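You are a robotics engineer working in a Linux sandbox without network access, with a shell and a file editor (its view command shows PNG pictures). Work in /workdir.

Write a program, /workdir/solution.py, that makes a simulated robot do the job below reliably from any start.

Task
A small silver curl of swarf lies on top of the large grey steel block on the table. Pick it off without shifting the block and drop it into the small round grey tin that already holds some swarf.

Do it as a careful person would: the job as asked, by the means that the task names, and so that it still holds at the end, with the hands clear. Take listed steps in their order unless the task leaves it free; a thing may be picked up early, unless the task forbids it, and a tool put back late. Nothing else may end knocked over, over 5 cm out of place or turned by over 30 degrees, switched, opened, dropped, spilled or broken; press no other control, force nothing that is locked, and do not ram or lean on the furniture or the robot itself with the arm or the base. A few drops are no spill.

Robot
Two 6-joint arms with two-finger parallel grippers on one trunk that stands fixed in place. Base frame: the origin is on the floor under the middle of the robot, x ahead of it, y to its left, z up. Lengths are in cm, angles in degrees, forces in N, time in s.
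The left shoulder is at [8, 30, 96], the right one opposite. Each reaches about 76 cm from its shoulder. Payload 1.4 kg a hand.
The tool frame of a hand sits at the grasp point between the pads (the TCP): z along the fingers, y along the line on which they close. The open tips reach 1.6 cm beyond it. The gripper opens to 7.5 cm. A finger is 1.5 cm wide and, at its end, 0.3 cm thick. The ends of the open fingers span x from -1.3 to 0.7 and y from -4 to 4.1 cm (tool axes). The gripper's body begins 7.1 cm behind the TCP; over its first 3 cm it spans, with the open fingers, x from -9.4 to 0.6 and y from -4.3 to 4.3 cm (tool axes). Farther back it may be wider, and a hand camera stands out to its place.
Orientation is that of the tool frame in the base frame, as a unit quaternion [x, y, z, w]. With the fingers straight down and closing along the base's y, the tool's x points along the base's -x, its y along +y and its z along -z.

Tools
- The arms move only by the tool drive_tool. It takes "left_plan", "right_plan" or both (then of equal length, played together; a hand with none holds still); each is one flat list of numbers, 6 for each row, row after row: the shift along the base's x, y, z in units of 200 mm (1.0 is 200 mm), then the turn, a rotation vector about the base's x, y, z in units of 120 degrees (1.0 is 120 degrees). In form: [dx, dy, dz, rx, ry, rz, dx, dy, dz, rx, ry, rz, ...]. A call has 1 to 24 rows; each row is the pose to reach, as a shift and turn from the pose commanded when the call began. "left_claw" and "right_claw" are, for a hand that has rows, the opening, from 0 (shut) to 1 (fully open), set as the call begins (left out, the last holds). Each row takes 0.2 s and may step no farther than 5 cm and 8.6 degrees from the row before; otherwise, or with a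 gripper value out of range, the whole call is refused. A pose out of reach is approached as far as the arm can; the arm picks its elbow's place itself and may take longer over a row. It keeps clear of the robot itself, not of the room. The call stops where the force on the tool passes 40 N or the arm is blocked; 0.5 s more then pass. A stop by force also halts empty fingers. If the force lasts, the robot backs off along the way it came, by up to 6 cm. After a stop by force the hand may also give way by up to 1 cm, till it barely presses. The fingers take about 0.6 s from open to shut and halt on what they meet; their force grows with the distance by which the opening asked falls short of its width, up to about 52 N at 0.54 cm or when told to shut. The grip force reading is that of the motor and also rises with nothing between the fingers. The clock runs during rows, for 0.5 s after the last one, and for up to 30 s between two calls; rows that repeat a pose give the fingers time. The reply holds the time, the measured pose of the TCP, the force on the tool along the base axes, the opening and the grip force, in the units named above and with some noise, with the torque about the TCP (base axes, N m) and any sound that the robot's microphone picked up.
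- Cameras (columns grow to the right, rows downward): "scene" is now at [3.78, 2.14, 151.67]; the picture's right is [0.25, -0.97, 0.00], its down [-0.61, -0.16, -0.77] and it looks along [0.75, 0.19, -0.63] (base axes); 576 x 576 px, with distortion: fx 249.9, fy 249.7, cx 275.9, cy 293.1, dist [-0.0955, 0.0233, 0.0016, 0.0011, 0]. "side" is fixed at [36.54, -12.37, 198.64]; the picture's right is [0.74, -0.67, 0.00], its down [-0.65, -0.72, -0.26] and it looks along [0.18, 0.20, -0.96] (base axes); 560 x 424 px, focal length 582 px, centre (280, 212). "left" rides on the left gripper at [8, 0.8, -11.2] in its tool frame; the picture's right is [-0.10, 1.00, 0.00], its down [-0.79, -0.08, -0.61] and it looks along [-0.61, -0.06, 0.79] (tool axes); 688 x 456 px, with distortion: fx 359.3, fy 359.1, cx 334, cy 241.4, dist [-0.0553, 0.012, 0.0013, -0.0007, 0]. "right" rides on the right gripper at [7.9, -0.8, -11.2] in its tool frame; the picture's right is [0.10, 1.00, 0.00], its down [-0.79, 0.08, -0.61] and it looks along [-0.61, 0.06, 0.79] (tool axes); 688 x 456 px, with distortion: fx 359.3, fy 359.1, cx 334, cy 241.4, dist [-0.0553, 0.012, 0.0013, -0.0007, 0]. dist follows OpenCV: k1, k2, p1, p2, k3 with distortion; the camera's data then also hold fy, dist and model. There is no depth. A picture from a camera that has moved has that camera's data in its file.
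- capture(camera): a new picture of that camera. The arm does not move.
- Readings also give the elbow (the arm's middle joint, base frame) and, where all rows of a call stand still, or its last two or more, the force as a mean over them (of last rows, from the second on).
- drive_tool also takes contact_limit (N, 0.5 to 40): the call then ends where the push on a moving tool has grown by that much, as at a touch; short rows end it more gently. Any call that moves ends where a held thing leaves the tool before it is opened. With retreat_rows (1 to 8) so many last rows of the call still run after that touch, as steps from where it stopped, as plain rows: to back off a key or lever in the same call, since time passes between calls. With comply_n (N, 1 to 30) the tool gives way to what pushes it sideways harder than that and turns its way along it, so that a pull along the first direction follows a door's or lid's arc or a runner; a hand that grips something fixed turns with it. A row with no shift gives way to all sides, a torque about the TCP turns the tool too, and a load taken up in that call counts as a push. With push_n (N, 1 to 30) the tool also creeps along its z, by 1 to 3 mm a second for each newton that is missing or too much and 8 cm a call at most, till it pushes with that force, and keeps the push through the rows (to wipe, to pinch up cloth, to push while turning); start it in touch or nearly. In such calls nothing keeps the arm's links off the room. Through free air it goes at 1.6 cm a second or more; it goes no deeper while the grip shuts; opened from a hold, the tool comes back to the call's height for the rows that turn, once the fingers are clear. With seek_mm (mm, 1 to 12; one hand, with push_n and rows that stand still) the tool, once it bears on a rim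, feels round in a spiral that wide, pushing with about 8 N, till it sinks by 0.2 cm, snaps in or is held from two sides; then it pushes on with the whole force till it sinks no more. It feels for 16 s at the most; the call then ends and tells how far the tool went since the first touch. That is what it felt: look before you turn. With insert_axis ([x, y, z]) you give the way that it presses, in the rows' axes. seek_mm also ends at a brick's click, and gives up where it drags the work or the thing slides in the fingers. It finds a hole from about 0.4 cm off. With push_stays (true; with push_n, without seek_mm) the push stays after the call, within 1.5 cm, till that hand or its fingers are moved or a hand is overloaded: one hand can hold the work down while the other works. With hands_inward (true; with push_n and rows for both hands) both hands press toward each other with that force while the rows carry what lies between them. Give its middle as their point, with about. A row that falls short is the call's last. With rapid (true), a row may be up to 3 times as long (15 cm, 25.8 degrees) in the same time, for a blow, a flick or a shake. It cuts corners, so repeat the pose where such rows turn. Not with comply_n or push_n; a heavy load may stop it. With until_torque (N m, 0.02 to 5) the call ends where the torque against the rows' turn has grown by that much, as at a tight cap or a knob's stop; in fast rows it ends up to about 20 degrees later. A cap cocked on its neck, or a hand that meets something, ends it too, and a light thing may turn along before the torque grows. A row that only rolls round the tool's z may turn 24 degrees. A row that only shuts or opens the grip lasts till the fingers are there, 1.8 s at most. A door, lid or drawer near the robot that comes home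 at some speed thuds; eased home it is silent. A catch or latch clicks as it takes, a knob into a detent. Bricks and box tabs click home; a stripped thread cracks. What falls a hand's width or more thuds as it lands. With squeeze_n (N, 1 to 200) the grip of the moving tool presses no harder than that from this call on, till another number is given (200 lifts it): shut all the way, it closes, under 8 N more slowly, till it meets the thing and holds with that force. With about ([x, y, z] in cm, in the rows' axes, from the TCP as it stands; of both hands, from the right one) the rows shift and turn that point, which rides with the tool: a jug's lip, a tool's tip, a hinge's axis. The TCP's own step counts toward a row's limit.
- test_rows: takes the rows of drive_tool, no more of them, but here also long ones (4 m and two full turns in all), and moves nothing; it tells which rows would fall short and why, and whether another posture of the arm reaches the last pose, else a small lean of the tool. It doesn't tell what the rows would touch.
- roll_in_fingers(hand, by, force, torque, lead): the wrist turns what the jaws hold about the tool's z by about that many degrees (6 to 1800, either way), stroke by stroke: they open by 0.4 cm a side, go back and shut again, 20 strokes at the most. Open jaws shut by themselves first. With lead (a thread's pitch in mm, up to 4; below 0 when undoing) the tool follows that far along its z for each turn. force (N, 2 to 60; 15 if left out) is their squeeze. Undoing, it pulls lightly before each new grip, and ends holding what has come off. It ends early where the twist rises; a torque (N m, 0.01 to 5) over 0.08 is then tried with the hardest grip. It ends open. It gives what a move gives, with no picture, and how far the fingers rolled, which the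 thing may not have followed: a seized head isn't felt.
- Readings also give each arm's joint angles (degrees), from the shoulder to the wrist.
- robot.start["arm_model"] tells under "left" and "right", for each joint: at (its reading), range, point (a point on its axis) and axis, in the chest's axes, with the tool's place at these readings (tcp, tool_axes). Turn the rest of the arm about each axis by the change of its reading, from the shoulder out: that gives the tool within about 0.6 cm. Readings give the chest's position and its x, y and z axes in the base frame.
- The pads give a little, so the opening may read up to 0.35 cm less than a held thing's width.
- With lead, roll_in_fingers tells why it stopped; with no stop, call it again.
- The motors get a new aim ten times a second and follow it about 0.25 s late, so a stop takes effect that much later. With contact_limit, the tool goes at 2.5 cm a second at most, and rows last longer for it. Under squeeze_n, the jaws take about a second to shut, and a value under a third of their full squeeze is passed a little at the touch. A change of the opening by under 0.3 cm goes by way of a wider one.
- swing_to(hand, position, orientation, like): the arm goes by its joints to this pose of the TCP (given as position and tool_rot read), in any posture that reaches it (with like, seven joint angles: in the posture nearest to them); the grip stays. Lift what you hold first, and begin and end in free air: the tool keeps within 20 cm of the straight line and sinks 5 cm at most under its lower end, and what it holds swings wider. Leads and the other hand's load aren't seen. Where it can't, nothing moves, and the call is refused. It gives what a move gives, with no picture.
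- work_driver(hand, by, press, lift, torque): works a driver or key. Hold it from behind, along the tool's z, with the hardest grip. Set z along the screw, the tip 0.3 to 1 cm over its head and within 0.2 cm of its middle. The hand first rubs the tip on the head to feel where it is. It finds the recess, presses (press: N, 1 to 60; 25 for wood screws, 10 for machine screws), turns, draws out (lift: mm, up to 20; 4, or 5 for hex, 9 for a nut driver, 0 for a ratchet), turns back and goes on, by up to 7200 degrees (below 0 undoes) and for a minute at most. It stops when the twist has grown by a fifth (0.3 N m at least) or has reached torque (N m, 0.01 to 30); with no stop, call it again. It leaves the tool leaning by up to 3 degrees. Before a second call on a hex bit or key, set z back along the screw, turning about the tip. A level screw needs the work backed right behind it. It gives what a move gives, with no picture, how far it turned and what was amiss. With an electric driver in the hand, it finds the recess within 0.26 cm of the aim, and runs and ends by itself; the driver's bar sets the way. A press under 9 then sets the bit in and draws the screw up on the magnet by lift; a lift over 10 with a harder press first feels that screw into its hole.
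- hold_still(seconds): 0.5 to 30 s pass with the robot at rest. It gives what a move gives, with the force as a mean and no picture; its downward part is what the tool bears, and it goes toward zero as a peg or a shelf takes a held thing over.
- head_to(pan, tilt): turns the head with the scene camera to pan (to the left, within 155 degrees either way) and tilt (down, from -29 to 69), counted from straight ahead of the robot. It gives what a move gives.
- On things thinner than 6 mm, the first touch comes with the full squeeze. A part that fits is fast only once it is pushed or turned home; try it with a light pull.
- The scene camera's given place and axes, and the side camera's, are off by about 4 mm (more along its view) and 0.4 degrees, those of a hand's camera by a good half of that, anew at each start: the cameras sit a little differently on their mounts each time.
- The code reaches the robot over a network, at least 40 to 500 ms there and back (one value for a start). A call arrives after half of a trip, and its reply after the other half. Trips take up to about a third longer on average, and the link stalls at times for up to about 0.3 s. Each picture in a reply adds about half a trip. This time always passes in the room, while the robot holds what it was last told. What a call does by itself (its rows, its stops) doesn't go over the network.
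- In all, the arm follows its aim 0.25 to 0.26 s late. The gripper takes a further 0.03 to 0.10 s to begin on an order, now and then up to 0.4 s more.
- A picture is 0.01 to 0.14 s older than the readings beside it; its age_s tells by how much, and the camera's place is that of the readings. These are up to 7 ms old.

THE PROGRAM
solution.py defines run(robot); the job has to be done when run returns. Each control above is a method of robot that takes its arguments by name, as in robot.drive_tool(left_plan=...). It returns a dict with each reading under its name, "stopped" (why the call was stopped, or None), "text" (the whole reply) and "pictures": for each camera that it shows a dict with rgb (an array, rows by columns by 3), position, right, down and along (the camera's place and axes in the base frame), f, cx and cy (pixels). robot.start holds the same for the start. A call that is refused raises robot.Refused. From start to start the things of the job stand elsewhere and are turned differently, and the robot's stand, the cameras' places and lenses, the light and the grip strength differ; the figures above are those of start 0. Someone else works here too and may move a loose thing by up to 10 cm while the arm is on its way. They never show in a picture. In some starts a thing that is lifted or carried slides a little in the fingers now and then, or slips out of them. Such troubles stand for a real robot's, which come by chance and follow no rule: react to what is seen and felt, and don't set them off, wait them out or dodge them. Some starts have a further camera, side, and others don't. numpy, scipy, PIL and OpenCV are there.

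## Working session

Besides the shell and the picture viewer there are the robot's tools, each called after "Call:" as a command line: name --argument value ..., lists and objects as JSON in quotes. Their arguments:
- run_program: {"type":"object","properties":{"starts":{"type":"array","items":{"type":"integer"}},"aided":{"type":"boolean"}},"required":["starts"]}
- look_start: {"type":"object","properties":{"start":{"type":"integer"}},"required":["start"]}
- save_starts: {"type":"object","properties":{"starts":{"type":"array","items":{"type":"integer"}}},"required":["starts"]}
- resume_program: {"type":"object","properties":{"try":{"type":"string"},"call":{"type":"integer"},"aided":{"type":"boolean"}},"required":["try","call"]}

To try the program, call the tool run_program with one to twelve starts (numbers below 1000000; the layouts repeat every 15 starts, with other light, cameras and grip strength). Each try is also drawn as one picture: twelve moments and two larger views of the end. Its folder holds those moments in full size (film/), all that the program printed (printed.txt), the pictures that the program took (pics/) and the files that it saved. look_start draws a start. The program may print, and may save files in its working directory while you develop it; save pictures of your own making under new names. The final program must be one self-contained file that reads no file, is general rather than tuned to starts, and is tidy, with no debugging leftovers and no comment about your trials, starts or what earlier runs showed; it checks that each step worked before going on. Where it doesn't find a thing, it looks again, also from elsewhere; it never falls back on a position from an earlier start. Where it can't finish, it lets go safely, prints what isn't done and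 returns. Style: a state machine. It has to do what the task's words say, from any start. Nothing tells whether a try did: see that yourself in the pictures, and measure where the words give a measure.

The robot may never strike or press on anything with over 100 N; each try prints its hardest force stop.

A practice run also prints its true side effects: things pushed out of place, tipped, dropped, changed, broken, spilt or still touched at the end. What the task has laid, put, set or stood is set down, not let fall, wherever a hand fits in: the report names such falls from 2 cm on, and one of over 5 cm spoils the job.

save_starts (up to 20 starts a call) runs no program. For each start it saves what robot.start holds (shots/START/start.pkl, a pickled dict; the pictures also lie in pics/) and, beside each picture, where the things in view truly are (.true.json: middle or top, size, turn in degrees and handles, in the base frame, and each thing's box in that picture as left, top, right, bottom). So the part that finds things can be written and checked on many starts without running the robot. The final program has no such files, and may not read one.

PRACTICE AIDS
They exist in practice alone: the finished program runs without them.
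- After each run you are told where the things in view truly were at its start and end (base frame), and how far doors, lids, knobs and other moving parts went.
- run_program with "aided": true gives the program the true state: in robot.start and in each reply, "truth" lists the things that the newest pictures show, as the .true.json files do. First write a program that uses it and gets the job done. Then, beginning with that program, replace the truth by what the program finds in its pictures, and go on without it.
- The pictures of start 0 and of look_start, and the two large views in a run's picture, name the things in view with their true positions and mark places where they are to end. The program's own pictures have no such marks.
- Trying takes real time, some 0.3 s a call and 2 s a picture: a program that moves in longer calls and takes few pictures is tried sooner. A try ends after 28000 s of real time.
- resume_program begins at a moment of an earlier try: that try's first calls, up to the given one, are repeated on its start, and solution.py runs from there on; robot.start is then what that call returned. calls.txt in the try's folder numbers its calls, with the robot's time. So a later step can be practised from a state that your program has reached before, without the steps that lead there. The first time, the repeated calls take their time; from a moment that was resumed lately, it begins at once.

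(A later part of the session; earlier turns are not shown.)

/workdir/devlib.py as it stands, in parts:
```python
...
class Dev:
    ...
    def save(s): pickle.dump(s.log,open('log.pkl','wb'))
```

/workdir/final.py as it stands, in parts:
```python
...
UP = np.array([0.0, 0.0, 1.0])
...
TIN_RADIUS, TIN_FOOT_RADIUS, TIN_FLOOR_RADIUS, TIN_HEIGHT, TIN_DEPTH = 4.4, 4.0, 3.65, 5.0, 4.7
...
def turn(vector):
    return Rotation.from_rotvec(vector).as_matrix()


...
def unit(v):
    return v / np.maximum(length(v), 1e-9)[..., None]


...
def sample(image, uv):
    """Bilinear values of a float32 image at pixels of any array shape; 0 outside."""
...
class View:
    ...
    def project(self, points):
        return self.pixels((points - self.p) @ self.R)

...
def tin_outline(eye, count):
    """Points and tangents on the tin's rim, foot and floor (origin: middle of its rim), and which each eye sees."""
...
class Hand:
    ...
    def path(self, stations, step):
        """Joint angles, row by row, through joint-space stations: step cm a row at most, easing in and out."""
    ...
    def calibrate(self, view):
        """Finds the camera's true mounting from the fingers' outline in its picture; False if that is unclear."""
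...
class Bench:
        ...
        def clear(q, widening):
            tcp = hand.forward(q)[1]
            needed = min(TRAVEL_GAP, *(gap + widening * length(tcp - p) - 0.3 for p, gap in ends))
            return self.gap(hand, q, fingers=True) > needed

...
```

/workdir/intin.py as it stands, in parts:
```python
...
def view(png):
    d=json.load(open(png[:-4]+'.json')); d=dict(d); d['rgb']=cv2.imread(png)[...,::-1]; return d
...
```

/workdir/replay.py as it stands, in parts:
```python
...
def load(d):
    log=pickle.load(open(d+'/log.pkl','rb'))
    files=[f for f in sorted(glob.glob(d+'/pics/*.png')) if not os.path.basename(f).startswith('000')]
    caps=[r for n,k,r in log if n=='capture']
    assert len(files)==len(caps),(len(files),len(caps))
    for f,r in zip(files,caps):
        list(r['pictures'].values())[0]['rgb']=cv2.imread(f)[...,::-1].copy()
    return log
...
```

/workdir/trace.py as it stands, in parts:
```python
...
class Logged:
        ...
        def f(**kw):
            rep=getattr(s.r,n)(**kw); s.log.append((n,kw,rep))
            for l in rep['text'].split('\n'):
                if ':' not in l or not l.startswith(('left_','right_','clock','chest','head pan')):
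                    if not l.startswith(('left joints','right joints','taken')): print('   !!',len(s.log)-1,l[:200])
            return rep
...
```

Call:
run_program --starts '[100005,200011,300002,400008,500014,600005,700016,800012,900008,123459,654325,987656]'

```text
start 100005: the program ran to its end; ended at 96 s after 43 calls; force stops 0; side effects: none; picture: runs/019_start100005/film.png
truly, at the start (base frame, cm): swarf curl middle [64.5, 9.0, 107.1], turned -90.0 degrees; swarf tin middle [56.4, -4.9, 92.5], turned -163.0 degrees; swarf curl middle [56.7, -6.9, 90.9], turned -153.0 degrees; swarf curl middle [56.6, -5.6, 90.9], turned -159.0 degrees; swarf curl middle [55.9, -4.4, 90.9], turned -166.0 degrees; swarf curl middle [55.8, -3.0, 90.9], turned -172.0 degrees; paint brush middle [68.0, -41.0, 90.8], turned -82.0 degrees; large grey steel block middle [66.2, 15.0, 98.3], turned -90.0 degrees
truly, at the end (base frame, cm): swarf curl middle [55.9, -3.7, 92.0], turned -127.0 degrees; swarf tin middle [56.4, -4.9, 92.5], turned -162.0 degrees; paint brush middle [68.0, -41.0, 90.8], turned -82.0 degrees
truly, parts that move: front vice jaw slides from -12 (shut) to 22 (open) mm: 0.4 at the start, 0.4 to 0.4 on the way, 0.4 at the end; red plate lock lever turns from 0 (shut) to 60 (open) degrees: 0 at the start, 0 to 0 on the way, 0 at the end; brass vice spindle turns from -3960 (shut) to 2160 (open) degrees: -65 at the start, -65 to -65 on the way, -65 at the end
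Done: the curl is in the tin.

start 200011: the program ran to its end; ended at 95 s after 43 calls; force stops 0; side effects: none; picture: runs/019_start200011/film.png
truly, at the start (base frame, cm): swarf curl middle [54.4, 14.0, 107.1], turned -90.0 degrees; swarf tin middle [50.5, -8.0, 92.5], turned 20.0 degrees; large grey steel block middle [56.1, 20.0, 98.3], turned -90.0 degrees; swarf curl middle [51.2, -9.9, 90.9], turned 11.0 degrees; swarf curl middle [51.0, -8.5, 90.9], turned 17.0 degrees; swarf curl middle [50.3, -7.3, 90.9], turned 23.0 degrees; swarf curl middle [50.1, -6.0, 90.9], turned 29.0 degrees; red T-handle vice wrench middle [66.0, -5.1, 91.2], turned -85.0 degrees; paint brush middle [73.0, -36.0, 90.8], turned -82.0 degrees
truly, at the end (base frame, cm): swarf curl middle [50.8, -8.1, 92.0], turned -140.0 degrees; swarf tin middle [50.5, -8.0, 92.5], turned 20.0 degrees; large grey steel block middle [56.1, 20.0, 98.3], turned -90.0 degrees; swarf curl middle [51.2, -9.9, 90.9], turned 11.0 degrees; swarf curl middle [51.0, -8.5, 90.9], turned 17.0 degrees
Done: the curl is in the tin.

start 300002: the program ran to its end; ended at 108 s after 44 calls; force stops 0; side effects: none; picture: runs/019_start300002/film.png
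truly, at the start (base frame, cm): swarf curl middle [67.5, 9.0, 107.1], turned -90.0 degrees; swarf tin middle [49.5, -15.5, 92.5], turned 178.0 degrees; swarf curl middle [49.5, -16.2, 90.9], turned -179.0 degrees; paint brush middle [68.0, -41.0, 90.8], turned -82.0 degrees; large grey steel block middle [69.2, 15.0, 98.3], turned -90.0 degrees
truly, at the end (base frame, cm): swarf curl middle [49.4, -15.9, 92.0], turned -144.0 degrees; swarf tin middle [49.5, -15.5, 92.5], turned 178.0 degrees; swarf curl middle [49.1, -17.5, 90.9], turned -173.0 degrees; swarf curl middle [49.5, -16.3, 90.9], turned -180.0 degrees; swarf curl middle [49.2, -14.8, 90.9], turned 175.0 degrees; swarf curl middle [49.6, -13.5, 90.9], turned 169.0 degrees; paint brush middle [68.0, -41.0, 90.8], turned -82.0 degrees
truly, parts that move: front vice jaw slides from -12 (shut) to 22 (open) mm: 0.4 at the start, 0.4 to 0.4 on the way, 0.4 at the end; red plate lock lever turns from 0 (shut) to 60 (open) degrees: 0 at the start, 0 to 0 on the way, 0 at the end; brass vice spindle turns from -3960 (shut) to 2160 (open) degrees: -65 at the start, -65 to -65 on the way, -65 at the end; back vice jaw slides from -12 (shut) to 22 (open) mm: 0.4 at the start, 0.4 to 0.4 on the way, 0.4 at the end
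Done: the curl is in the tin.

start 400008: the program ran to its end; ended at 91 s after 43 calls; force stops 0; side effects: none; picture: runs/019_start400008/film.png
truly, at the start (base frame, cm): swarf curl middle [66.4, 9.0, 107.1], turned -90.0 degrees; swarf tin middle [52.1, -10.8, 92.5], turned 137.0 degrees; swarf curl middle [51.6, -11.3, 90.9], turned 140.0 degrees; swarf curl middle [52.3, -10.1, 90.9], turned 134.0 degrees; swarf curl middle [53.5, -9.3, 90.9], turned 128.0 degrees; paint brush middle [68.0, -41.0, 90.8], turned -82.0 degrees; large grey steel block middle [68.1, 15.0, 98.3], turned -90.0 degrees
truly, at the end (base frame, cm): swarf curl middle [51.6, -11.3, 92.0], turned -131.0 degrees; swarf tin middle [52.1, -10.8, 92.5], turned 137.0 degrees; paint brush middle [68.0, -41.0, 90.8], turned -82.0 degrees; swarf curl middle [50.5, -12.1, 90.9], turned 146.0 degrees; swarf curl middle [51.6, -11.3, 90.9], turned 140.0 degrees; blue shop rag middle [72.2, 51.8, 90.1], its own corners [[60.6, 62.7, 90.1], [61.2, 40.9, 90.1], [83.2, 41.4, 90.1], [82.6, 63.2, 90.1]], 100% lying open; swarf curl middle [52.3, -10.1, 90.9], turned 134.0 degrees
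truly, parts that move: front vice jaw slides from -12 (shut) to 22 (open) mm: 0.4 at the start, 0.4 to 0.4 on the way, 0.4 at the end; red plate lock lever turns from 0 (shut) to 60 (open) degrees: 0 at the start, 0 to 0 on the way, 0 at the end; brass vice spindle turns from -3960 (shut) to 2160 (open) degrees: -65 at the start, -65 to -65 on the way, -65 at the end; back vice jaw slides from -12 (shut) to 22 (open) mm: 0.4 at the start, 0.4 to 0.4 on the way, 0.4 at the end
Done: the curl is in the tin.

start 500014: the program ran to its end; ended at 94 s after 43 calls; force stops 0; side effects: none; picture: runs/019_start500014/film.png
truly, at the start (base frame, cm): swarf curl middle [58.3, 3.7, 107.1], turned -90.0 degrees; swarf tin middle [52.6, -21.4, 92.5], turned -133.0 degrees; swarf curl middle [51.1, -20.0, 90.9], turned -142.0 degrees; swarf curl middle [51.9, -21.2, 90.9], turned -136.0 degrees; swarf curl middle [53.1, -21.9, 90.9], turned -130.0 degrees; swarf curl middle [53.9, -23.0, 90.9], turned -124.0 degrees; large grey steel block middle [60.0, 9.7, 98.3], turned -90.0 degrees; red T-handle vice wrench middle [69.9, -15.4, 91.2], turned -85.0 degrees; paint brush middle [68.0, -41.0, 90.8], turned -82.0 degrees
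truly, at the end (base frame, cm): swarf curl middle [52.7, -21.7, 92.0], turned -81.0 degrees; swarf tin middle [52.6, -21.4, 92.5], turned -133.0 degrees; swarf curl middle [51.9, -21.2, 90.9], turned -136.0 degrees; swarf curl middle [53.9, -23.0, 90.9], turned -124.0 degrees; swarf curl middle [53.1, -21.9, 90.9], turned -130.0 degrees; swarf curl middle [51.1, -20.0, 90.9], turned -142.0 degrees; paint brush middle [68.0, -41.0, 90.8], turned -82.0 degrees
truly, parts that move: red plate lock lever turns from 0 (shut) to 60 (open) degrees: 0 at the start, 0 to 0 on the way, 0 at the end
Done: the curl is in the tin.

start 600005: the program ran to its end; ended at 95 s after 43 calls; force stops 0; side effects: none; picture: runs/019_start600005/film.png
truly, at the start (base frame, cm): swarf curl middle [47.8, 4.0, 107.1], turned -90.0 degrees; swarf tin middle [42.1, -11.5, 92.5], turned 57.0 degrees; swarf curl middle [41.5, -11.1, 90.9], turned 60.0 degrees; swarf curl middle [43.8, -12.6, 90.9], turned 48.0 degrees; swarf curl middle [42.8, -11.6, 90.9], turned 54.0 degrees; swarf curl middle [40.5, -10.1, 90.9], turned 66.0 degrees; large grey steel block middle [49.5, 10.0, 98.3], turned -90.0 degrees; red T-handle vice wrench middle [59.4, -15.1, 91.2], turned -85.0 degrees; paint brush middle [68.0, -46.0, 90.8], turned -82.0 degrees; blue shop rag middle [72.2, 46.8, 90.1], its own corners [[60.6, 57.7, 90.1], [61.2, 35.9, 90.1], [83.2, 36.4, 90.1], [82.6, 58.2, 90.1]], 100% lying open
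truly, at the end (base frame, cm): swarf curl middle [41.9, -10.8, 92.0], turned -124.0 degrees; swarf tin middle [42.1, -11.5, 92.5], turned 57.0 degrees; swarf curl middle [43.8, -12.6, 90.9], turned 48.0 degrees; swarf curl middle [42.8, -11.6, 90.9], turned 54.0 degrees; swarf curl middle [41.5, -11.1, 90.9], turned 61.0 degrees; large grey steel block middle [49.5, 10.0, 98.3], turned -90.0 degrees; swarf curl middle [40.5, -10.1, 90.9], turned 66.0 degrees; paint brush middle [68.0, -46.0, 90.8], turned -82.0 degrees; red T-handle vice wrench middle [59.4, -15.1, 91.2], turned -85.0 degrees; blue shop rag middle [72.2, 46.8, 90.1], its own corners [[60.6, 57.7, 90.1], [61.2, 35.9, 90.1], [83.2, 36.4, 90.1], [82.6, 58.2, 90.1]], 100% lying open
Done: the curl is in the tin.

start 700016: the program ran to its end; ended at 95 s after 44 calls; force stops 0; side effects: none; picture: runs/019_start700016/film.png
truly, at the start (base frame, cm): swarf curl middle [62.6, 14.0, 107.1], turned -90.0 degrees; swarf tin middle [54.4, -13.7, 92.5], turned 124.0 degrees; large grey steel block middle [64.3, 20.0, 98.3], turned -90.0 degrees; paint brush middle [63.0, -36.0, 90.8], turned -82.0 degrees; swarf curl middle [52.5, -14.6, 90.9], turned 133.0 degrees
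truly, at the end (base frame, cm): swarf curl middle [54.2, -14.1, 92.0], turned 167.0 degrees; swarf tin middle [54.4, -13.7, 92.5], turned 124.0 degrees; paint brush middle [63.0, -36.0, 90.8], turned -82.0 degrees; swarf curl middle [52.5, -14.6, 90.9], turned 133.0 degrees; swarf curl middle [53.8, -14.1, 90.9], turned 127.0 degrees; swarf curl middle [54.8, -13.1, 90.9], turned 121.0 degrees; blue shop rag middle [67.2, 56.8, 90.1], its own corners [[55.6, 67.7, 90.1], [56.2, 45.9, 90.1], [78.2, 46.4, 90.1], [77.6, 68.2, 90.1]], 100% lying open; large grey steel block middle [64.3, 20.0, 98.3], turned -90.0 degrees; swarf curl middle [56.1, -12.6, 90.9], turned 115.0 degrees
truly, parts that move: front vice jaw slides from -12 (shut) to 22 (open) mm: 0.4 at the start, 0.4 to 0.4 on the way, 0.4 at the end; red plate lock lever turns from 0 (shut) to 60 (open) degrees: 0 at the start, 0 to 0 on the way, 0 at the end; brass vice spindle turns from -3960 (shut) to 2160 (open) degrees: -65 at the start, -65 to -65 on the way, -65 at the end; back vice jaw slides from -12 (shut) to 22 (open) mm: 0.4 at the start, 0.4 to 0.4 on the way, 0.4 at the end
Done: the curl is in the tin.

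start 800012: the program ran to its end; ended at 92 s after 43 calls; force stops 0; side effects: none; picture: runs/019_start800012/film.png
truly, at the start (base frame, cm): swarf curl middle [67.5, 9.0, 107.1], turned -90.0 degrees; swarf tin middle [49.5, -15.5, 92.5], turned 178.0 degrees; swarf curl middle [49.5, -16.2, 90.9], turned -179.0 degrees; paint brush middle [68.0, -41.0, 90.8], turned -82.0 degrees; large grey steel block middle [69.2, 15.0, 98.3], turned -90.0 degrees
truly, at the end (base frame, cm): swarf curl middle [49.9, -15.3, 92.0], turned -118.0 degrees; swarf tin middle [49.5, -15.5, 92.5], turned 178.0 degrees; swarf curl middle [49.1, -17.6, 90.9], turned -173.0 degrees; swarf curl middle [49.5, -16.2, 90.9], turned -179.0 degrees; swarf curl middle [49.2, -14.8, 90.9], turned 175.0 degrees; swarf curl middle [49.6, -13.5, 90.9], turned 169.0 degrees; paint brush middle [68.0, -41.0, 90.8], turned -82.0 degrees; blue shop rag middle [72.2, 51.8, 90.1], its own corners [[60.6, 62.7, 90.1], [61.2, 40.9, 90.1], [83.2, 41.4, 90.1], [82.6, 63.2, 90.1]], 100% lying open
truly, parts that move: front vice jaw slides from -12 (shut) to 22 (open) mm: 0.4 at the start, 0.4 to 0.4 on the way, 0.4 at the end; red plate lock lever turns from 0 (shut) to 60 (open) degrees: 0 at the start, 0 to 0 on the way, 0 at the end; brass vice spindle turns from -3960 (shut) to 2160 (open) degrees: -65 at the start, -65 to -65 on the way, -65 at the end; back vice jaw slides from -12 (shut) to 22 (open) mm: 0.4 at the start, 0.4 to 0.4 on the way, 0.4 at the end
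Done: the curl is in the tin.

start 900008: the program ran to its end; ended at 96 s after 43 calls; force stops 0; side effects: none; picture: runs/019_start900008/film.png
truly, at the start (base frame, cm): swarf curl middle [49.2, 9.0, 107.1], turned -90.0 degrees; swarf tin middle [42.3, -9.3, 92.5], turned -54.0 degrees; swarf curl middle [40.7, -10.5, 90.9], turned -63.0 degrees; swarf curl middle [42.0, -9.9, 90.9], turned -57.0 degrees; swarf curl middle [42.9, -8.9, 90.9], turned -51.0 degrees; swarf curl middle [44.1, -8.3, 90.9], turned -45.0 degrees; large grey steel block middle [50.9, 15.0, 98.3], turned -90.0 degrees; red T-handle vice wrench middle [60.8, -10.1, 91.2], turned -85.0 degrees; paint brush middle [68.0, -41.0, 90.8], turned -82.0 degrees
truly, at the end (base frame, cm): swarf curl middle [41.7, -8.7, 92.0], turned -133.0 degrees; swarf tin middle [42.3, -9.3, 92.5], turned -54.0 degrees; large grey steel block middle [50.9, 15.0, 98.3], turned -90.0 degrees; swarf curl middle [40.7, -10.5, 90.9], turned -63.0 degrees; swarf curl middle [42.0, -9.9, 90.9], turned -57.0 degrees; paint brush middle [68.0, -41.0, 90.8], turned -82.0 degrees; swarf curl middle [42.9, -8.9, 90.9], turned -51.0 degrees; swarf curl middle [44.1, -8.3, 90.9], turned -45.0 degrees
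Done: the curl is in the tin.

start 123459: the program ran to its end; ended at 110 s after 44 calls; force stops 0; side effects: none; picture: runs/019_start123459/film.png
truly, at the start (base frame, cm): swarf curl middle [53.3, 3.5, 107.1], turned -90.0 degrees; swarf tin middle [44.1, -25.0, 92.5], turned -50.0 degrees; swarf curl middle [42.6, -26.3, 90.9], turned -59.0 degrees; large grey steel block middle [55.0, 9.5, 98.3], turned -90.0 degrees; swarf curl middle [45.9, -23.9, 90.9], turned -41.0 degrees; paint brush middle [63.0, -36.0, 90.8], turned -82.0 degrees
truly, at the end (base frame, cm): swarf curl middle [43.8, -24.9, 92.0], turned -142.0 degrees; swarf tin middle [44.1, -25.0, 92.5], turned -50.0 degrees; swarf curl middle [42.6, -26.3, 90.9], turned -59.0 degrees; swarf curl middle [43.8, -25.6, 90.9], turned -53.0 degrees; swarf curl middle [44.6, -24.5, 90.9], turned -47.0 degrees; swarf curl middle [45.9, -23.9, 90.9], turned -41.0 degrees; paint brush middle [63.0, -36.0, 90.8], turned -82.0 degrees; blue shop rag middle [67.2, 56.8, 90.1], its own corners [[55.6, 67.7, 90.1], [56.2, 45.9, 90.1], [78.2, 46.4, 90.1], [77.6, 68.2, 90.1]], 100% lying open; large grey steel block middle [55.0, 9.5, 98.3], turned -90.0 degrees
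truly, parts that move: red plate lock lever turns from 0 (shut) to 60 (open) degrees: 0 at the start, 0 to 0 on the way, 0 at the end
Done: the curl is in the tin.

start 654325: the program ran to its end; ended at 93 s after 43 calls; force stops 0; side effects: none; picture: runs/019_start654325/film.png
truly, at the start (base frame, cm): swarf tin middle [54.5, -14.3, 92.5], turned -153.0 degrees; paint brush middle [68.0, -41.0, 90.8], turned -82.0 degrees; large grey steel block middle [66.3, 15.0, 98.3], turned -90.0 degrees
truly, at the end (base frame, cm): swarf curl middle [53.2, -13.0, 92.0], turned -75.0 degrees; swarf tin middle [54.5, -14.3, 92.5], turned -153.0 degrees; paint brush middle [68.0, -41.0, 90.8], turned -82.0 degrees; swarf curl middle [55.2, -16.3, 90.9], turned -144.0 degrees; swarf curl middle [54.8, -14.9, 90.9], turned -150.0 degrees; swarf curl middle [53.9, -13.8, 90.9], turned -156.0 degrees
truly, parts that move: front vice jaw slides from -12 (shut) to 22 (open) mm: 0.4 at the start, 0.4 to 0.4 on the way, 0.4 at the end; red plate lock lever turns from 0 (shut) to 60 (open) degrees: 0 at the start, 0 to 0 on the way, 0 at the end; brass vice spindle turns from -3960 (shut) to 2160 (open) degrees: -65 at the start, -65 to -65 on the way, -65 at the end
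Done: the curl is in the tin.

start 987656: the program ran to its end; ended at 91 s after 43 calls; force stops 0; side effects: none; picture: runs/019_start987656/film.png
truly, at the start (base frame, cm): swarf curl middle [62.6, 14.0, 107.1], turned -90.0 degrees; swarf tin middle [54.4, -13.7, 92.5], turned 124.0 degrees; large grey steel block middle [64.3, 20.0, 98.3], turned -90.0 degrees; paint brush middle [63.0, -36.0, 90.8], turned -82.0 degrees
truly, at the end (base frame, cm): swarf curl middle [52.4, -12.4, 90.9], turned -160.0 degrees; swarf tin middle [54.4, -13.7, 92.5], turned 124.0 degrees; paint brush middle [63.0, -36.0, 90.8], turned -82.0 degrees; swarf curl middle [53.8, -14.1, 90.9], turned 127.0 degrees; swarf curl middle [54.8, -13.1, 90.9], turned 121.0 degrees; blue shop rag middle [67.2, 56.8, 90.1], its own corners [[55.6, 67.7, 90.1], [56.2, 45.9, 90.1], [78.2, 46.4, 90.1], [77.6, 68.2, 90.1]], 100% lying open; large grey steel block middle [64.3, 20.0, 98.3], turned -90.0 degrees; swarf curl middle [56.1, -12.6, 90.9], turned 115.0 degrees
truly, parts that move: front vice jaw slides from -12 (shut) to 22 (open) mm: 0.4 at the start, 0.4 to 0.4 on the way, 0.4 at the end; red plate lock lever turns from 0 (shut) to 60 (open) degrees: 0 at the start, 0 to 0 on the way, 0 at the end; brass vice spindle turns from -3960 (shut) to 2160 (open) degrees: -65 at the start, -65 to -65 on the way, -65 at the end; back vice jaw slides from -12 (shut) to 22 (open) mm: 0.4 at the start, 0.4 to 0.4 on the way, 0.4 at the end
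Done: the curl is in the tin.
```

```bash
cd /workdir && cat > margins.py <<'EOF'
import sys,re,numpy as np
for d in sys.argv[1:]:
    t=open(d+'/out.txt').read()
    b=[float(x) for x in re.findall(r'search \d+ block_outline (\S+)',t)]; n=[float(x) for x in re.findall(r'search \d+ tin_outline (\S+)',t)]
    c=re.findall(r"curl \d+ (\S+) .*next \[(.*?)\]",t)
    al=[np.array(x.split(),float) for x in re.findall(r'aligned \w+ \[(.*?)\]',t)]
    ms=[np.array(x.split(),float) for x in re.findall(r'miss \[(.*?)\]',t)]
    print(d.split('start')[1].rjust(6),re.findall(r'APPROACH -> GRASP (\w).*?pitch (\d+)',t)[0],'blk %.2f'%min(b),'tin',*['%.2f'%x for x in n],'curl',*[a+'/'+b.strip("'") for a,b in c],'al',al[-1],len(al),'missxy %.2f'%max(np.hypot(*m[:2]) for m in ms),'w',*re.findall(r'-> (?:CARRY|RELEASE).* w (\S+)',t),'cal',''.join(x[0] for x in re.findall(r'calib \w+ (\w+)',t)),*re.findall(r'(?:Setback|!!).*',t))
EOF
python3 margins.py runs/019*
```

```text
100005 ('l', '24') blk 0.95 tin 0.89 0.94 0.97 curl 0.78/0.34 0.41/0.38 al [0.2  0.19 0.05] 3 missxy 0.17 w 2.34 2.34 cal TT
123459 ('l', '30') blk 0.91 tin 0.87 0.93 0.94 curl 0.77/0.32 0.32/0.29 al [0.03 0.18 0.04] 3 missxy 0.25 w 2.34 2.34 cal TT
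200011 ('l', '44') blk 0.95 tin 0.96 0.94 0.96 curl 0.65/0.37 0.39/0.35 al [0.11 0.02 0.03] 3 missxy 0.15 w 2.35 2.35 cal TT
300002 ('l', '18') blk 0.97 tin 0.98 0.85 0.95 curl 0.83/0.35 0.31/0.30 al [0.04 0.09 0.05] 3 missxy 0.24 w 2.34 2.34 cal TT
400008 ('l', '22') blk 0.97 tin 0.98 0.92 0.95 curl 0.80/0.35 0.39/0.31 al [0.04 0.1  0.04] 3 missxy 0.14 w 2.32 2.32 cal TT
500014 ('r', '24') blk 0.96 tin 0.90 0.85 0.84 curl 0.68/0.32 0.36/0.33 al [-0.   -0.01  0.04] 3 missxy 0.11 w 2.34 2.34 cal TT
600005 ('l', '38') blk 0.86 tin 0.88 0.86 0.88 curl 0.73/0.39 0.40/0.34 al [ 0.18 -0.08  0.03] 3 missxy 0.19 w 2.33 2.33 cal TT
654325 ('l', '20') blk 0.94 tin 0.84 0.95 0.92 curl 0.80/0.38 0.34/0.30 al [0.04 0.   0.05] 3 missxy 0.14 w 2.32 2.32 cal TT
700016 ('l', '28') blk 0.98 tin 0.98 0.97 0.96 curl 0.72/0.40 0.33/0.28 al [ 0.1  -0.03  0.07] 3 missxy 0.18 w 2.37 2.37 cal TT
800012 ('l', '18') blk 0.91 tin 0.98 0.93 0.95 curl 0.79/0.40 0.36/0.32 al [0.1  0.01 0.07] 3 missxy 0.12 w 2.47 2.47 cal TT
900008 ('l', '40') blk 0.84 tin 0.87 0.85 0.94 curl 0.74/0.37 0.35/0.35 al [ 0.16 -0.09  0.01] 3 missxy 0.23 w 2.33 2.33 cal TT
987656 ('l', '28') blk 0.95 tin 0.92 0.95 0.94 curl 0.76/0.34 0.38/0.37 al [ 0.11 -0.02  0.07] 3 missxy 0.18 w 2.32 2.32 cal TT
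```

```bash
cd /workdir && ls shots | sort -n | tr '\n' ' '; echo; cat t_scene.py
```

```text
0 1 2 3 4 5 6 7 8 9 10 11 12 13 14 15 16 17 18 19 
exec(open('src/a_head.py').read()+open('src/b_vis.py').read())
import pickle,json,time,sys,os
np.set_printoptions(precision=2,suppress=True,linewidth=200)
for s in sorted(int(x) for x in os.listdir('shots')):
    d=pickle.load(open(f'shots/{s}/start.pkl','rb'))
    th=json.load(open(f'shots/{s}/pics/000_scene.true.json'))['things']
    b=np.array([t for t in th if 'block' in t['name']][0]['centre'])+[0,0,8.3]; tin=np.array([t for t in th if 'tin' in t['name']][0]['centre'])+[0,0,2.5]
    view=View(d['pictures']['scene']); B=find_block(view); T=find_tin(view)
    places = grid(0.6, (30, 95), (-55, 55), BENCH_Z + TIN_HEIGHT)
    scores = scan_outline(view, view.edge_maps(1), tin_outline, 28, places, np.eye(3))
    i=best_apart(places, scores, 2, 5.0)
    sh=[fit_outline(view, tin_outline, 48, np.eye(3), places[k], places[k], [2, 2, 0.01], 0.01, (3, 2, 2))[2] for k in i]
    print(s,b[:2],tin[:2],'blk',B and B[1]-b,'tin',None if T is None else T-tin,scores[i],np.array(sh),places[i[1]])
```

Call:
save_starts --starts '[7001,7002,7003,7004,7005,7006,7007,7008,7009,7010,7011,7012,7013,7014,7015,7016,7017,7018,7019,7020]'

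```text
shots/7001: start.pkl, pics/000_scene.true.json, pics/000_right.true.json, pics/000_left.true.json, pics/000_side.true.json
shots/7002: start.pkl, pics/000_scene.true.json, pics/000_right.true.json, pics/000_left.true.json, pics/000_side.true.json
shots/7003: start.pkl, pics/000_scene.true.json, pics/000_right.true.json, pics/000_left.true.json, pics/000_side.true.json
shots/7004: start.pkl, pics/000_scene.true.json, pics/000_right.true.json, pics/000_left.true.json, pics/000_side.true.json
shots/7005: start.pkl, pics/000_scene.true.json, pics/000_right.true.json, pics/000_left.true.json, pics/000_side.true.json
shots/7006: start.pkl, pics/000_scene.true.json, pics/000_right.true.json, pics/000_left.true.json, pics/000_side.true.json
shots/7007: start.pkl, pics/000_scene.true.json, pics/000_right.true.json, pics/000_left.true.json, pics/000_side.true.json
shots/7008: start.pkl, pics/000_scene.true.json, pics/000_right.true.json, pics/000_left.true.json, pics/000_side.true.json
shots/7009: start.pkl, pics/000_scene.true.json, pics/000_right.true.json, pics/000_left.true.json, pics/000_side.true.json
shots/7010: start.pkl, pics/000_scene.true.json, pics/000_right.true.json, pics/000_left.true.json, pics/000_side.true.json
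shots/7011: start.pkl, pics/000_scene.true.json, pics/000_right.true.json, pics/000_left.true.json, pics/000_side.true.json
shots/7012: start.pkl, pics/000_scene.true.json, pics/000_right.true.json, pics/000_left.true.json, pics/000_side.true.json
shots/7013: start.pkl, pics/000_scene.true.json, pics/000_right.true.json, pics/000_left.true.json, pics/000_side.true.json
shots/7014: start.pkl, pics/000_scene.true.json, pics/000_right.true.json, pics/000_left.true.json, pics/000_side.true.json
shots/7015: start.pkl, pics/000_scene.true.json, pics/000_right.true.json, pics/000_left.true.json, pics/000_side.true.json
shots/7016: start.pkl, pics/000_scene.true.json, pics/000_right.true.json, pics/000_left.true.json, pics/000_side.true.json
shots/7017: start.pkl, pics/000_scene.true.json, pics/000_right.true.json, pics/000_left.true.json, pics/000_side.true.json
shots/7018: start.pkl, pics/000_scene.true.json, pics/000_right.true.json, pics/000_left.true.json, pics/000_side.true.json
shots/7019: start.pkl, pics/000_scene.true.json, pics/000_right.true.json, pics/000_left.true.json, pics/000_side.true.json
shots/7020: start.pkl, pics/000_scene.true.json, pics/000_right.true.json, pics/000_left.true.json, pics/000_side.true.json
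```

Call:
save_starts --starts '[7021,7022,7023,7024,7025,7026,7027,7028,7029,7030,7031,7032,7033,7034,7035,7036,7037,7038,7039,7040]'

```text
shots/7021: start.pkl, pics/000_scene.true.json, pics/000_right.true.json, pics/000_left.true.json, pics/000_side.true.json
shots/7022: start.pkl, pics/000_scene.true.json, pics/000_right.true.json, pics/000_left.true.json, pics/000_side.true.json
shots/7023: start.pkl, pics/000_scene.true.json, pics/000_right.true.json, pics/000_left.true.json, pics/000_side.true.json
shots/7024: start.pkl, pics/000_scene.true.json, pics/000_right.true.json, pics/000_left.true.json, pics/000_side.true.json
shots/7025: start.pkl, pics/000_scene.true.json, pics/000_right.true.json, pics/000_left.true.json, pics/000_side.true.json
shots/7026: start.pkl, pics/000_scene.true.json, pics/000_right.true.json, pics/000_left.true.json, pics/000_side.true.json
shots/7027: start.pkl, pics/000_scene.true.json, pics/000_right.true.json, pics/000_left.true.json, pics/000_side.true.json
shots/7028: start.pkl, pics/000_scene.true.json, pics/000_right.true.json, pics/000_left.true.json, pics/000_side.true.json
shots/7029: start.pkl, pics/000_scene.true.json, pics/000_right.true.json, pics/000_left.true.json, pics/000_side.true.json
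shots/7030: start.pkl, pics/000_scene.true.json, pics/000_right.true.json, pics/000_left.true.json, pics/000_side.true.json
shots/7031: start.pkl, pics/000_scene.true.json, pics/000_right.true.json, pics/000_left.true.json, pics/000_side.true.json
shots/7032: start.pkl, pics/000_scene.true.json, pics/000_right.true.json, pics/000_left.true.json, pics/000_side.true.json
shots/7033: start.pkl, pics/000_scene.true.json, pics/000_right.true.json, pics/000_left.true.json, pics/000_side.true.json
shots/7034: start.pkl, pics/000_scene.true.json, pics/000_right.true.json, pics/000_left.true.json, pics/000_side.true.json
shots/7035: start.pkl, pics/000_scene.true.json, pics/000_right.true.json, pics/000_left.true.json, pics/000_side.true.json
shots/7036: start.pkl, pics/000_scene.true.json, pics/000_right.true.json, pics/000_left.true.json, pics/000_side.true.json
shots/7037: start.pkl, pics/000_scene.true.json, pics/000_right.true.json, pics/000_left.true.json, pics/000_side.true.json
shots/7038: start.pkl, pics/000_scene.true.json, pics/000_right.true.json, pics/000_left.true.json, pics/000_side.true.json
shots/7039: start.pkl, pics/000_scene.true.json, pics/000_right.true.json, pics/000_left.true.json, pics/000_side.true.json
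shots/7040: start.pkl, pics/000_scene.true.json, pics/000_right.true.json, pics/000_left.true.json, pics/000_side.true.json
```

Call:
save_starts --starts '[7041,7042,7043,7044,7045,7046,7047,7048,7049,7050,7051,7052,7053,7054,7055,7056,7057,7058,7059,7060]'

```text
shots/7041: start.pkl, pics/000_scene.true.json, pics/000_right.true.json, pics/000_left.true.json, pics/000_side.true.json
shots/7042: start.pkl, pics/000_scene.true.json, pics/000_right.true.json, pics/000_left.true.json, pics/000_side.true.json
shots/7043: start.pkl, pics/000_scene.true.json, pics/000_right.true.json, pics/000_left.true.json, pics/000_side.true.json
shots/7044: start.pkl, pics/000_scene.true.json, pics/000_right.true.json, pics/000_left.true.json, pics/000_side.true.json
shots/7045: start.pkl, pics/000_scene.true.json, pics/000_right.true.json, pics/000_left.true.json, pics/000_side.true.json
shots/7046: start.pkl, pics/000_scene.true.json, pics/000_right.true.json, pics/000_left.true.json, pics/000_side.true.json
shots/7047: start.pkl, pics/000_scene.true.json, pics/000_right.true.json, pics/000_left.true.json, pics/000_side.true.json
shots/7048: start.pkl, pics/000_scene.true.json, pics/000_right.true.json, pics/000_left.true.json, pics/000_side.true.json
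shots/7049: start.pkl, pics/000_scene.true.json, pics/000_right.true.json, pics/000_left.true.json, pics/000_side.true.json
shots/7050: start.pkl, pics/000_scene.true.json, pics/000_right.true.json, pics/000_left.true.json, pics/000_side.true.json
shots/7051: start.pkl, pics/000_scene.true.json, pics/000_right.true.json, pics/000_left.true.json, pics/000_side.true.json
shots/7052: start.pkl, pics/000_scene.true.json, pics/000_right.true.json, pics/000_left.true.json, pics/000_side.true.json
shots/7053: start.pkl, pics/000_scene.true.json, pics/000_right.true.json, pics/000_left.true.json, pics/000_side.true.json
shots/7054: start.pkl, pics/000_scene.true.json, pics/000_right.true.json, pics/000_left.true.json, pics/000_side.true.json
shots/7055: start.pkl, pics/000_scene.true.json, pics/000_right.true.json, pics/000_left.true.json, pics/000_side.true.json
shots/7056: start.pkl, pics/000_scene.true.json, pics/000_right.true.json, pics/000_left.true.json, pics/000_side.true.json
shots/7057: start.pkl, pics/000_scene.true.json, pics/000_right.true.json, pics/000_left.true.json, pics/000_side.true.json
shots/7058: start.pkl, pics/000_scene.true.json, pics/000_right.true.json, pics/000_left.true.json, pics/000_side.true.json
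shots/7059: start.pkl, pics/000_scene.true.json, pics/000_right.true.json, pics/000_left.true.json, pics/000_side.true.json
shots/7060: start.pkl, pics/000_scene.true.json, pics/000_right.true.json, pics/000_left.true.json, pics/000_side.true.json
```

```bash
cd /workdir && cat > t_shots.py <<'EOF'
import importlib.util,pickle,json,os,sys,numpy as np,types
from multiprocessing import Pool
G={}; exec(open('final.py').read(),G)
def one(s):
    d=pickle.load(open(f'shots/{s}/start.pkl','rb'))
    th=[t for c in ('scene','side') if os.path.exists(f'shots/{s}/pics/000_{c}.true.json') for t in json.load(open(f'shots/{s}/pics/000_{c}.true.json'))['things']]
    def true(k,dz):
        L=[t for t in th if k in t['name']]; return np.array(L[0]['centre'])+[0,0,dz] if L else np.full(3,np.nan)
    b,tin=true('steel block',8.3),true('swarf tin',2.5)
    sh=[]; f=G['fit_outline']
    def g(*a,**k): r=f(*a,**k); sh.append(r); return r
    G['fit_outline']=g
    v=G['View'](d['pictures']['scene']); B=G['find_block'](v); bs=max(x[2] for x in sh); b2=max([x[2] for x in sh if np.linalg.norm((x[1]-b)[:2])>3]+[0]); sh.clear()
    T=G['find_tin'](v); ts=max(x[2] for x in sh); t2=max([x[2] for x in sh if np.linalg.norm((x[1]-tin)[:2])>3]+[0]); cal=[]
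    for side in ('left','right'):
        sh.clear(); h=G['Hand'](types.SimpleNamespace(start=d),side); h.calibrate(G['View'](d['pictures'][side])); cal.append(max(x[2] for x in sh))
    G['fit_outline']=f
    e=lambda a,b: np.nan if a is None else np.linalg.norm((a-b)[:2])
    return s,bs,b2,e(B and B[1],b),ts,t2,e(T,tin),*cal,d['pictures']['scene']['rgb'].mean(),d['pictures']['left']['rgb'].mean(),d['pictures']['right']['rgb'].mean()
if __name__=='__main__':
    S=sorted(int(x) for x in os.listdir('shots'))
    with Pool(2) as p: R=np.array(p.map(one,S))
    np.set_printoptions(precision=2,suppress=True,linewidth=200)
    print('start blk other err tin other err calL calR bright(scene,left,right)')
    for q in (0,5,50,95,100): print(q,np.nanpercentile(R[:,1:],q,axis=0))
    odd=(R[:,1]<.9)|(R[:,2]>.8)|~(R[:,3]<1.5)|(R[:,4]<.9)|(R[:,5]>.75)|~(R[:,6]<1.5)|(R[:,7:9].min(1)<.78)
    print(R[odd]); np.save('shots.npy',R)
EOF
time python3 t_shots.py
```

```text
start blk other err tin other err calL calR bright(scene,left,right)
0 [ 0.88  0.52  0.1   0.86  0.51  0.02  0.92  0.88 80.47 78.06 73.11]
5 [ 0.92  0.57  0.2   0.89  0.57  0.14  0.93  0.91 86.56 80.65 78.68]
50 [  0.97   0.66   0.83   0.96   0.73   0.66   0.97   0.95 100.4   96.61  95.74]
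95 [  0.99   0.76   1.57   0.98   0.81   1.21   1.     1.   129.83 122.62 113.29]
100 [  0.99   0.8    2.03   0.99   0.84   2.18   1.     1.   141.79 143.6  119.87]
[[   2.      0.98    0.69    0.76    0.98    0.76    0.94    0.96    0.92  134.12  129.4   104.57]
 [   3.      0.96    0.7     0.38    0.97    0.81    0.66    0.98    0.94  117.88   99.17  119.87]
 [  10.      0.96    0.7     0.17    0.96    0.77    0.33    0.96    0.91  111.35  143.6    98.62]
 [  15.      0.98    0.75    1.49    0.93    0.8     1.57    0.97    0.96   93.53   96.27   89.62]
 [7002.      0.98    0.6     2.03    0.97    0.7     2.18    0.96    0.94   99.72   82.72   92.67]
 [7003.      0.97    0.71    0.9     0.97    0.8     0.74    0.97    0.92  112.55  117.03   78.  ]
 [7005.      0.97    0.62    1.52    0.95    0.74    0.68    0.96    0.92  110.83  108.06  118.37]
 [7007.      0.97    0.61    0.27    0.98    0.77    0.53    0.97    0.96   90.75   88.99   85.46]
 [7009.      0.95    0.63    1.36    0.98    0.76    0.58    0.98    0.93   94.66   85.38   82.77]
 [7010.      0.88    0.73    0.88    0.92    0.71    1.09    0.97    0.94   93.19   98.86   83.95]
 [7015.      0.96    0.7     0.55    0.86    0.62    0.16    0.95    0.96  129.61  115.63  109.46]
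 [7017.      0.98    0.62    0.8     0.97    0.82    0.6     0.96    0.95   99.87   89.55  101.  ]
 [7018.      0.98    0.66    1.13    0.94    0.77    0.56    0.96    0.92  136.82  116.45  116.08]
 [7021.      0.97    0.68    0.89    0.91    0.76    0.7     0.99    0.95   96.17  105.07  103.68]
 [7025.      0.9     0.68    1.06    0.92    0.78    0.66    0.98    0.93   80.47   85.63   92.  ]
 [7026.      0.97    0.59    1.57    0.96    0.8     0.58    0.99    0.97   96.78   96.94   85.84]
 [7029.      0.97    0.72    1.14    0.97    0.75    0.58    1.      1.    119.79  122.27  102.52]
 [7031.      0.99    0.65    0.78    0.89    0.66    0.2     0.98    0.97  101.95   95.91   88.83]
 [7035.      0.95    0.62    0.33    0.95    0.75    0.12    0.97    0.95  101.9    89.45  104.78]
 [7038.      0.92    0.53    0.64    0.89    0.78    0.24    0.96    0.93  101.64   91.5    78.72]
 [7040.      0.95    0.64    0.71    0.88    0.72    0.14    0.95    0.88  106.95  104.77  103.57]
 [7041.      0.96    0.62    1.59    0.93    0.55    0.84    0.97    0.98   83.7    79.99   85.53]
 [7043.      0.98    0.71    0.36    0.96    0.78    0.32    0.98    0.93   94.14   84.44   95.64]
 [7044.      0.97    0.63    1.06    0.97    0.79    0.33    1.      1.    117.8   108.61  100.48]
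 [7045.      0.98    0.7     1.56    0.93    0.75    1.01    0.96    0.94  113.82   78.06  107.27]
 [7046.      0.96    0.76    1.      0.94    0.78    0.29    0.99    0.93   90.57   98.95   83.15]
 [7048.      0.96    0.7     1.01    0.95    0.82    0.79    0.97    0.94   90.9    88.61   89.06]
 [7050.      0.99    0.56    1.89    0.88    0.82    1.17    0.96    0.94   99.98   80.36   91.7 ]
 [7051.      0.98    0.57    0.54    0.96    0.76    0.43    0.99    0.96  109.98   82.65   85.78]
 [7054.      0.88    0.61    1.      0.97    0.73    0.49    0.97    0.96  141.79  104.9   112.35]
 [7055.      0.96    0.8     0.66    0.93    0.81    1.19    0.97    0.91  100.23   87.7   100.86]
 [7056.      0.97    0.69    1.59    0.91    0.66    1.35    0.99    0.96  128.13   95.76  105.46]
 [7058.      0.97    0.59    0.41    0.95    0.84    0.04    0.95    0.96  137.69  131.95  117.31]]
real	1m18.800s
user	2m18.819s
sys	0m14.765s
```

```bash
cd /workdir && cat > t_other.py <<'EOF'
import pickle,json,os,sys,numpy as np,cv2
from replay import draw
G={}; exec(open('final.py').read(),G); ims=[]
for s in map(int,sys.argv[1:]):
    d=pickle.load(open(f'shots/{s}/start.pkl','rb')); sh=[]; f=G['fit_outline']
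    def g(*a,**k): r=f(*a,**k); sh.append(r); return r
    G['fit_outline']=g; v=G['View'](d['pictures']['scene']); T=G['find_tin'](v); G['fit_outline']=f
    sh.sort(key=lambda r:-r[2]); print(s,[(r[1][:2].round(1).tolist(),round(r[2],2)) for r in sh])
    for r in sh[:2]:
        img=np.ascontiguousarray(d['pictures']['scene']['rgb'][...,::-1]); c=v.project(r[1]-[0,0,2.5]); 
        im=cv2.resize(cv2.getRectSubPix(img,(60,60),tuple(c)),None,fx=4,fy=4,interpolation=cv2.INTER_CUBIC)
        pts,_,seen=G['tin_outline']((v.p-r[1])@r[0],24)
        for u in (v.project(pts[seen]@r[0].T+r[1])-c+30)*4: cv2.circle(im,tuple(u.astype(int).tolist()),1,(0,0,255),-1)
        cv2.putText(im,'%d %.2f'%(s,r[2]),(3,15),0,.5,(0,255,255),1); ims.append(im)
cv2.imwrite('view/other.png',np.vstack([np.hstack(ims[i:i+6]) for i in range(0,len(ims),6)]))
EOF
python3 t_other.py 7050 7058 7015 7040 7017 7038
```

```text
7050 [([57.1, -3.9], 0.88), ([84.4, -32.1], 0.82), ([83.4, -43.6], 0.63)]
7058 [([42.3, -9.3], 0.95), ([84.4, -33.5], 0.84), ([83.7, -45.4], 0.6)]
7015 [([54.3, -14.3], 0.86), ([84.3, -33.8], 0.62), ([82.6, -44.9], 0.54)]
7040 [([42.0, -11.6], 0.88), ([83.4, -38.3], 0.72), ([83.2, -49.9], 0.64)]
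7017 [([43.9, -8.3], 0.97), ([84.7, -28.5], 0.82), ([83.4, -40.5], 0.68)]
7038 [([52.2, -11.0], 0.89), ([84.3, -33.6], 0.78), ([82.7, -45.3], 0.52)]
```

View /workdir/view/other.png

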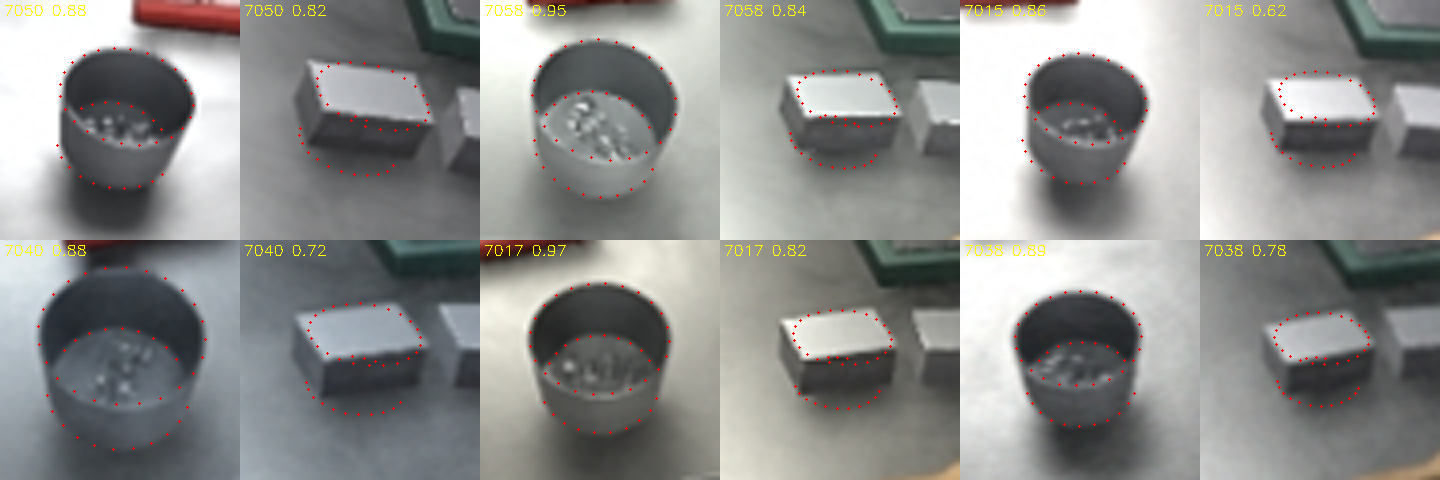

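```bash
cd /workdir && cat > t_hollow.py <<'EOF'
import pickle,json,os,sys,glob,numpy as np,cv2
from multiprocessing import Pool
G={}; exec(open('final.py').read(),G); globals().update({k:G[k] for k in ('sample','unit','UP','turn','TIN_RADIUS')})
def hollow(view,rim):
    away=unit((rim-view.p)*[1,1,0]); ring=TIN_RADIUS*turn(np.radians(np.arange(-60,61,10))[:,None]*UP)@away
    inside,outside=(sample(view.grey,view.project(rim+ring+dz*UP)) for dz in (-1.2,1.2))
    return np.median(outside-inside)
def one(f):
    d=json.load(open(f[:-4]+'.json')); d['rgb']=cv2.imread(f)[...,::-1]
    sh=[]; fo=G['fit_outline']
    def g(*a,**k): r=fo(*a,**k); sh.append(r); return r
    G['fit_outline']=g; v=G['View'](d); G['find_tin'](v); G['fit_outline']=fo
    return [(f,r[1][0],r[1][1],r[2],hollow(v,r[1])) for r in sh]
if __name__=='__main__':
    Fs=sorted(glob.glob('shots/*/pics/000_scene.png'))+[f for f in sorted(glob.glob('runs/01[0489]*/pics/*_scene.png')) if '/000_' not in f]
    with Pool(2) as p: R=p.map(one,Fs)
    pickle.dump(R,open('hollow.pkl','wb'))
    A=np.array([x[1:] for r in R for x in r]); N=[x[0] for r in R for x in r]
    true=(A[:,0]<60)&(A[:,0]>39)&(A[:,1]>-28)&(A[:,1]<-2)&(A[:,2]>0.6)
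    np.set_printoptions(precision=2,suppress=True,linewidth=200)
    print(len(R),true.sum()); print('true share',np.sort(A[true,2])[:15]); print('true hollow',np.sort(A[true,3])[:15])
    o=~true&(A[:,3]>0.1); print('others with dark inside: share',np.sort(A[o,2])[::-1][:15]); o=~true&(A[:,2]>.7); print('others >0.7: hollow',np.sort(A[o,3])[::-1][:15])
    for i in np.where(true&((A[:,2]<.86)|(A[:,3]<.3)))[0]: print(N[i],A[i])
EOF
time python3 t_hollow.py
```

```text
158 149
true share [0.86 0.88 0.88 0.89 0.89 0.89 0.91 0.92 0.92 0.92 0.92 0.92 0.93 0.93 0.93]
true hollow [-0.17 -0.16 -0.14 -0.13 -0.09 -0.09 -0.03  0.01  0.03  0.04  0.05  0.06  0.06  0.07  0.07]
others with dark inside: share [0.96 0.95 0.93 0.93 0.92 0.92 0.91 0.67 0.58 0.56 0.54 0.51 0.51 0.49 0.49]
others >0.7: hollow [ 0.94  0.89  0.83  0.77  0.71  0.53  0.51 -0.52 -0.52 -0.53 -0.55 -0.55 -0.55 -0.56 -0.56]
shots/1/pics/000_scene.png [49.76 -8.43  0.96  0.06]
shots/16/pics/000_scene.png [51.51 -8.66  0.97  0.08]
shots/7006/pics/000_scene.png [50.96 -7.99  0.95 -0.16]
shots/7021/pics/000_scene.png [50.96 -8.52  0.91  0.23]
shots/7036/pics/000_scene.png [50.83 -8.3   0.97 -0.13]
shots/7051/pics/000_scene.png [50.84 -8.28  0.96 -0.14]
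runs/010_start31/pics/004_scene.png [50.36 -7.54  0.93  0.01]
runs/010_start31/pics/025_scene.png [50.36 -7.57  0.92  0.07]
runs/018_start61/pics/006_scene.png [50.99 -8.53  0.97 -0.03]
runs/018_start61/pics/008_scene.png [51.01 -8.47  0.97 -0.09]
runs/018_start61/pics/010_scene.png [50.9  -8.57  0.97  0.05]
runs/018_start61/pics/044_scene.png [50.89 -8.56  0.98  0.04]
runs/018_start61/pics/074_scene.png [50.86 -8.53  0.96  0.03]
runs/018_start61/pics/082_scene.png [50.9  -8.57  0.96  0.06]
runs/018_start61/pics/083_scene.png [50.92 -8.56  0.96  0.07]
runs/019_start200011/pics/006_scene.png [50.64 -8.14  0.97 -0.17]
runs/019_start200011/pics/033_scene.png [50.63 -8.14  0.97 -0.09]
real	0m35.034s
user	0m59.179s
sys	0m8.472s
```

```bash
cd /workdir && cat > t_hollow2.py <<'EOF'
import pickle,json,numpy as np,cv2
G={}; exec(open('final.py').read(),G); globals().update({k:G[k] for k in ('sample','unit','UP','turn','TIN_RADIUS','tin_outline')})
R=pickle.load(open('hollow.pkl','rb')); A=[]
for r in R:
    f=r[0][0]; d=json.load(open(f[:-4]+'.json')); d['rgb']=cv2.imread(f)[...,::-1]; v=G['View'](d)
    for _,x,y,s,h in r:
        if s<.6: continue
        rim=np.array([x,y,95.]); ring=tin_outline(v.p-rim,24)[0][:24]
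        inside,outside=(np.median(sample(v.grey,v.project(rim+k*ring))) for k in (0.7,1.5))
        A.append((x,y,s,h,outside-inside))
A=np.array(A); true=A[:,0]<62; np.set_printoptions(precision=2,suppress=True,linewidth=200)
print(true.sum(),np.sort(A[true,2])[:5],np.sort(A[true,4])[:15]); print((~true).sum(),np.sort(A[~true,4])[::-1][:15]); print(A[~true][np.argsort(-A[~true,4])[:4]]); print(A[true][np.argsort(A[true,4])[:4]])
EOF
python3 t_hollow2.py
```

```text
156 [0.86 0.88 0.88 0.89 0.89] [0.27 0.29 0.39 0.4  0.41 0.48 0.56 0.6  0.66 0.67 0.67 0.67 0.68 0.68 0.7 ]
240 [ 0.32  0.31 -0.49 -0.49 -0.5  -0.5  -0.5  -0.5  -0.5  -0.51 -0.51 -0.51 -0.51 -0.52 -0.52]
[[ 81.96 -54.59   0.61  -0.22   0.32]
 [ 85.87  19.86   0.67   0.21   0.31]
 [ 84.3  -33.77   0.62  -0.55  -0.49]
 [ 84.48 -34.22   0.77  -0.57  -0.49]]
[[47.44  9.3   0.92  0.51  0.27]
 [47.46  9.3   0.92  0.53  0.29]
 [47.65  9.64  0.91  0.71  0.39]
 [46.31  9.48  0.95  0.77  0.4 ]]
```

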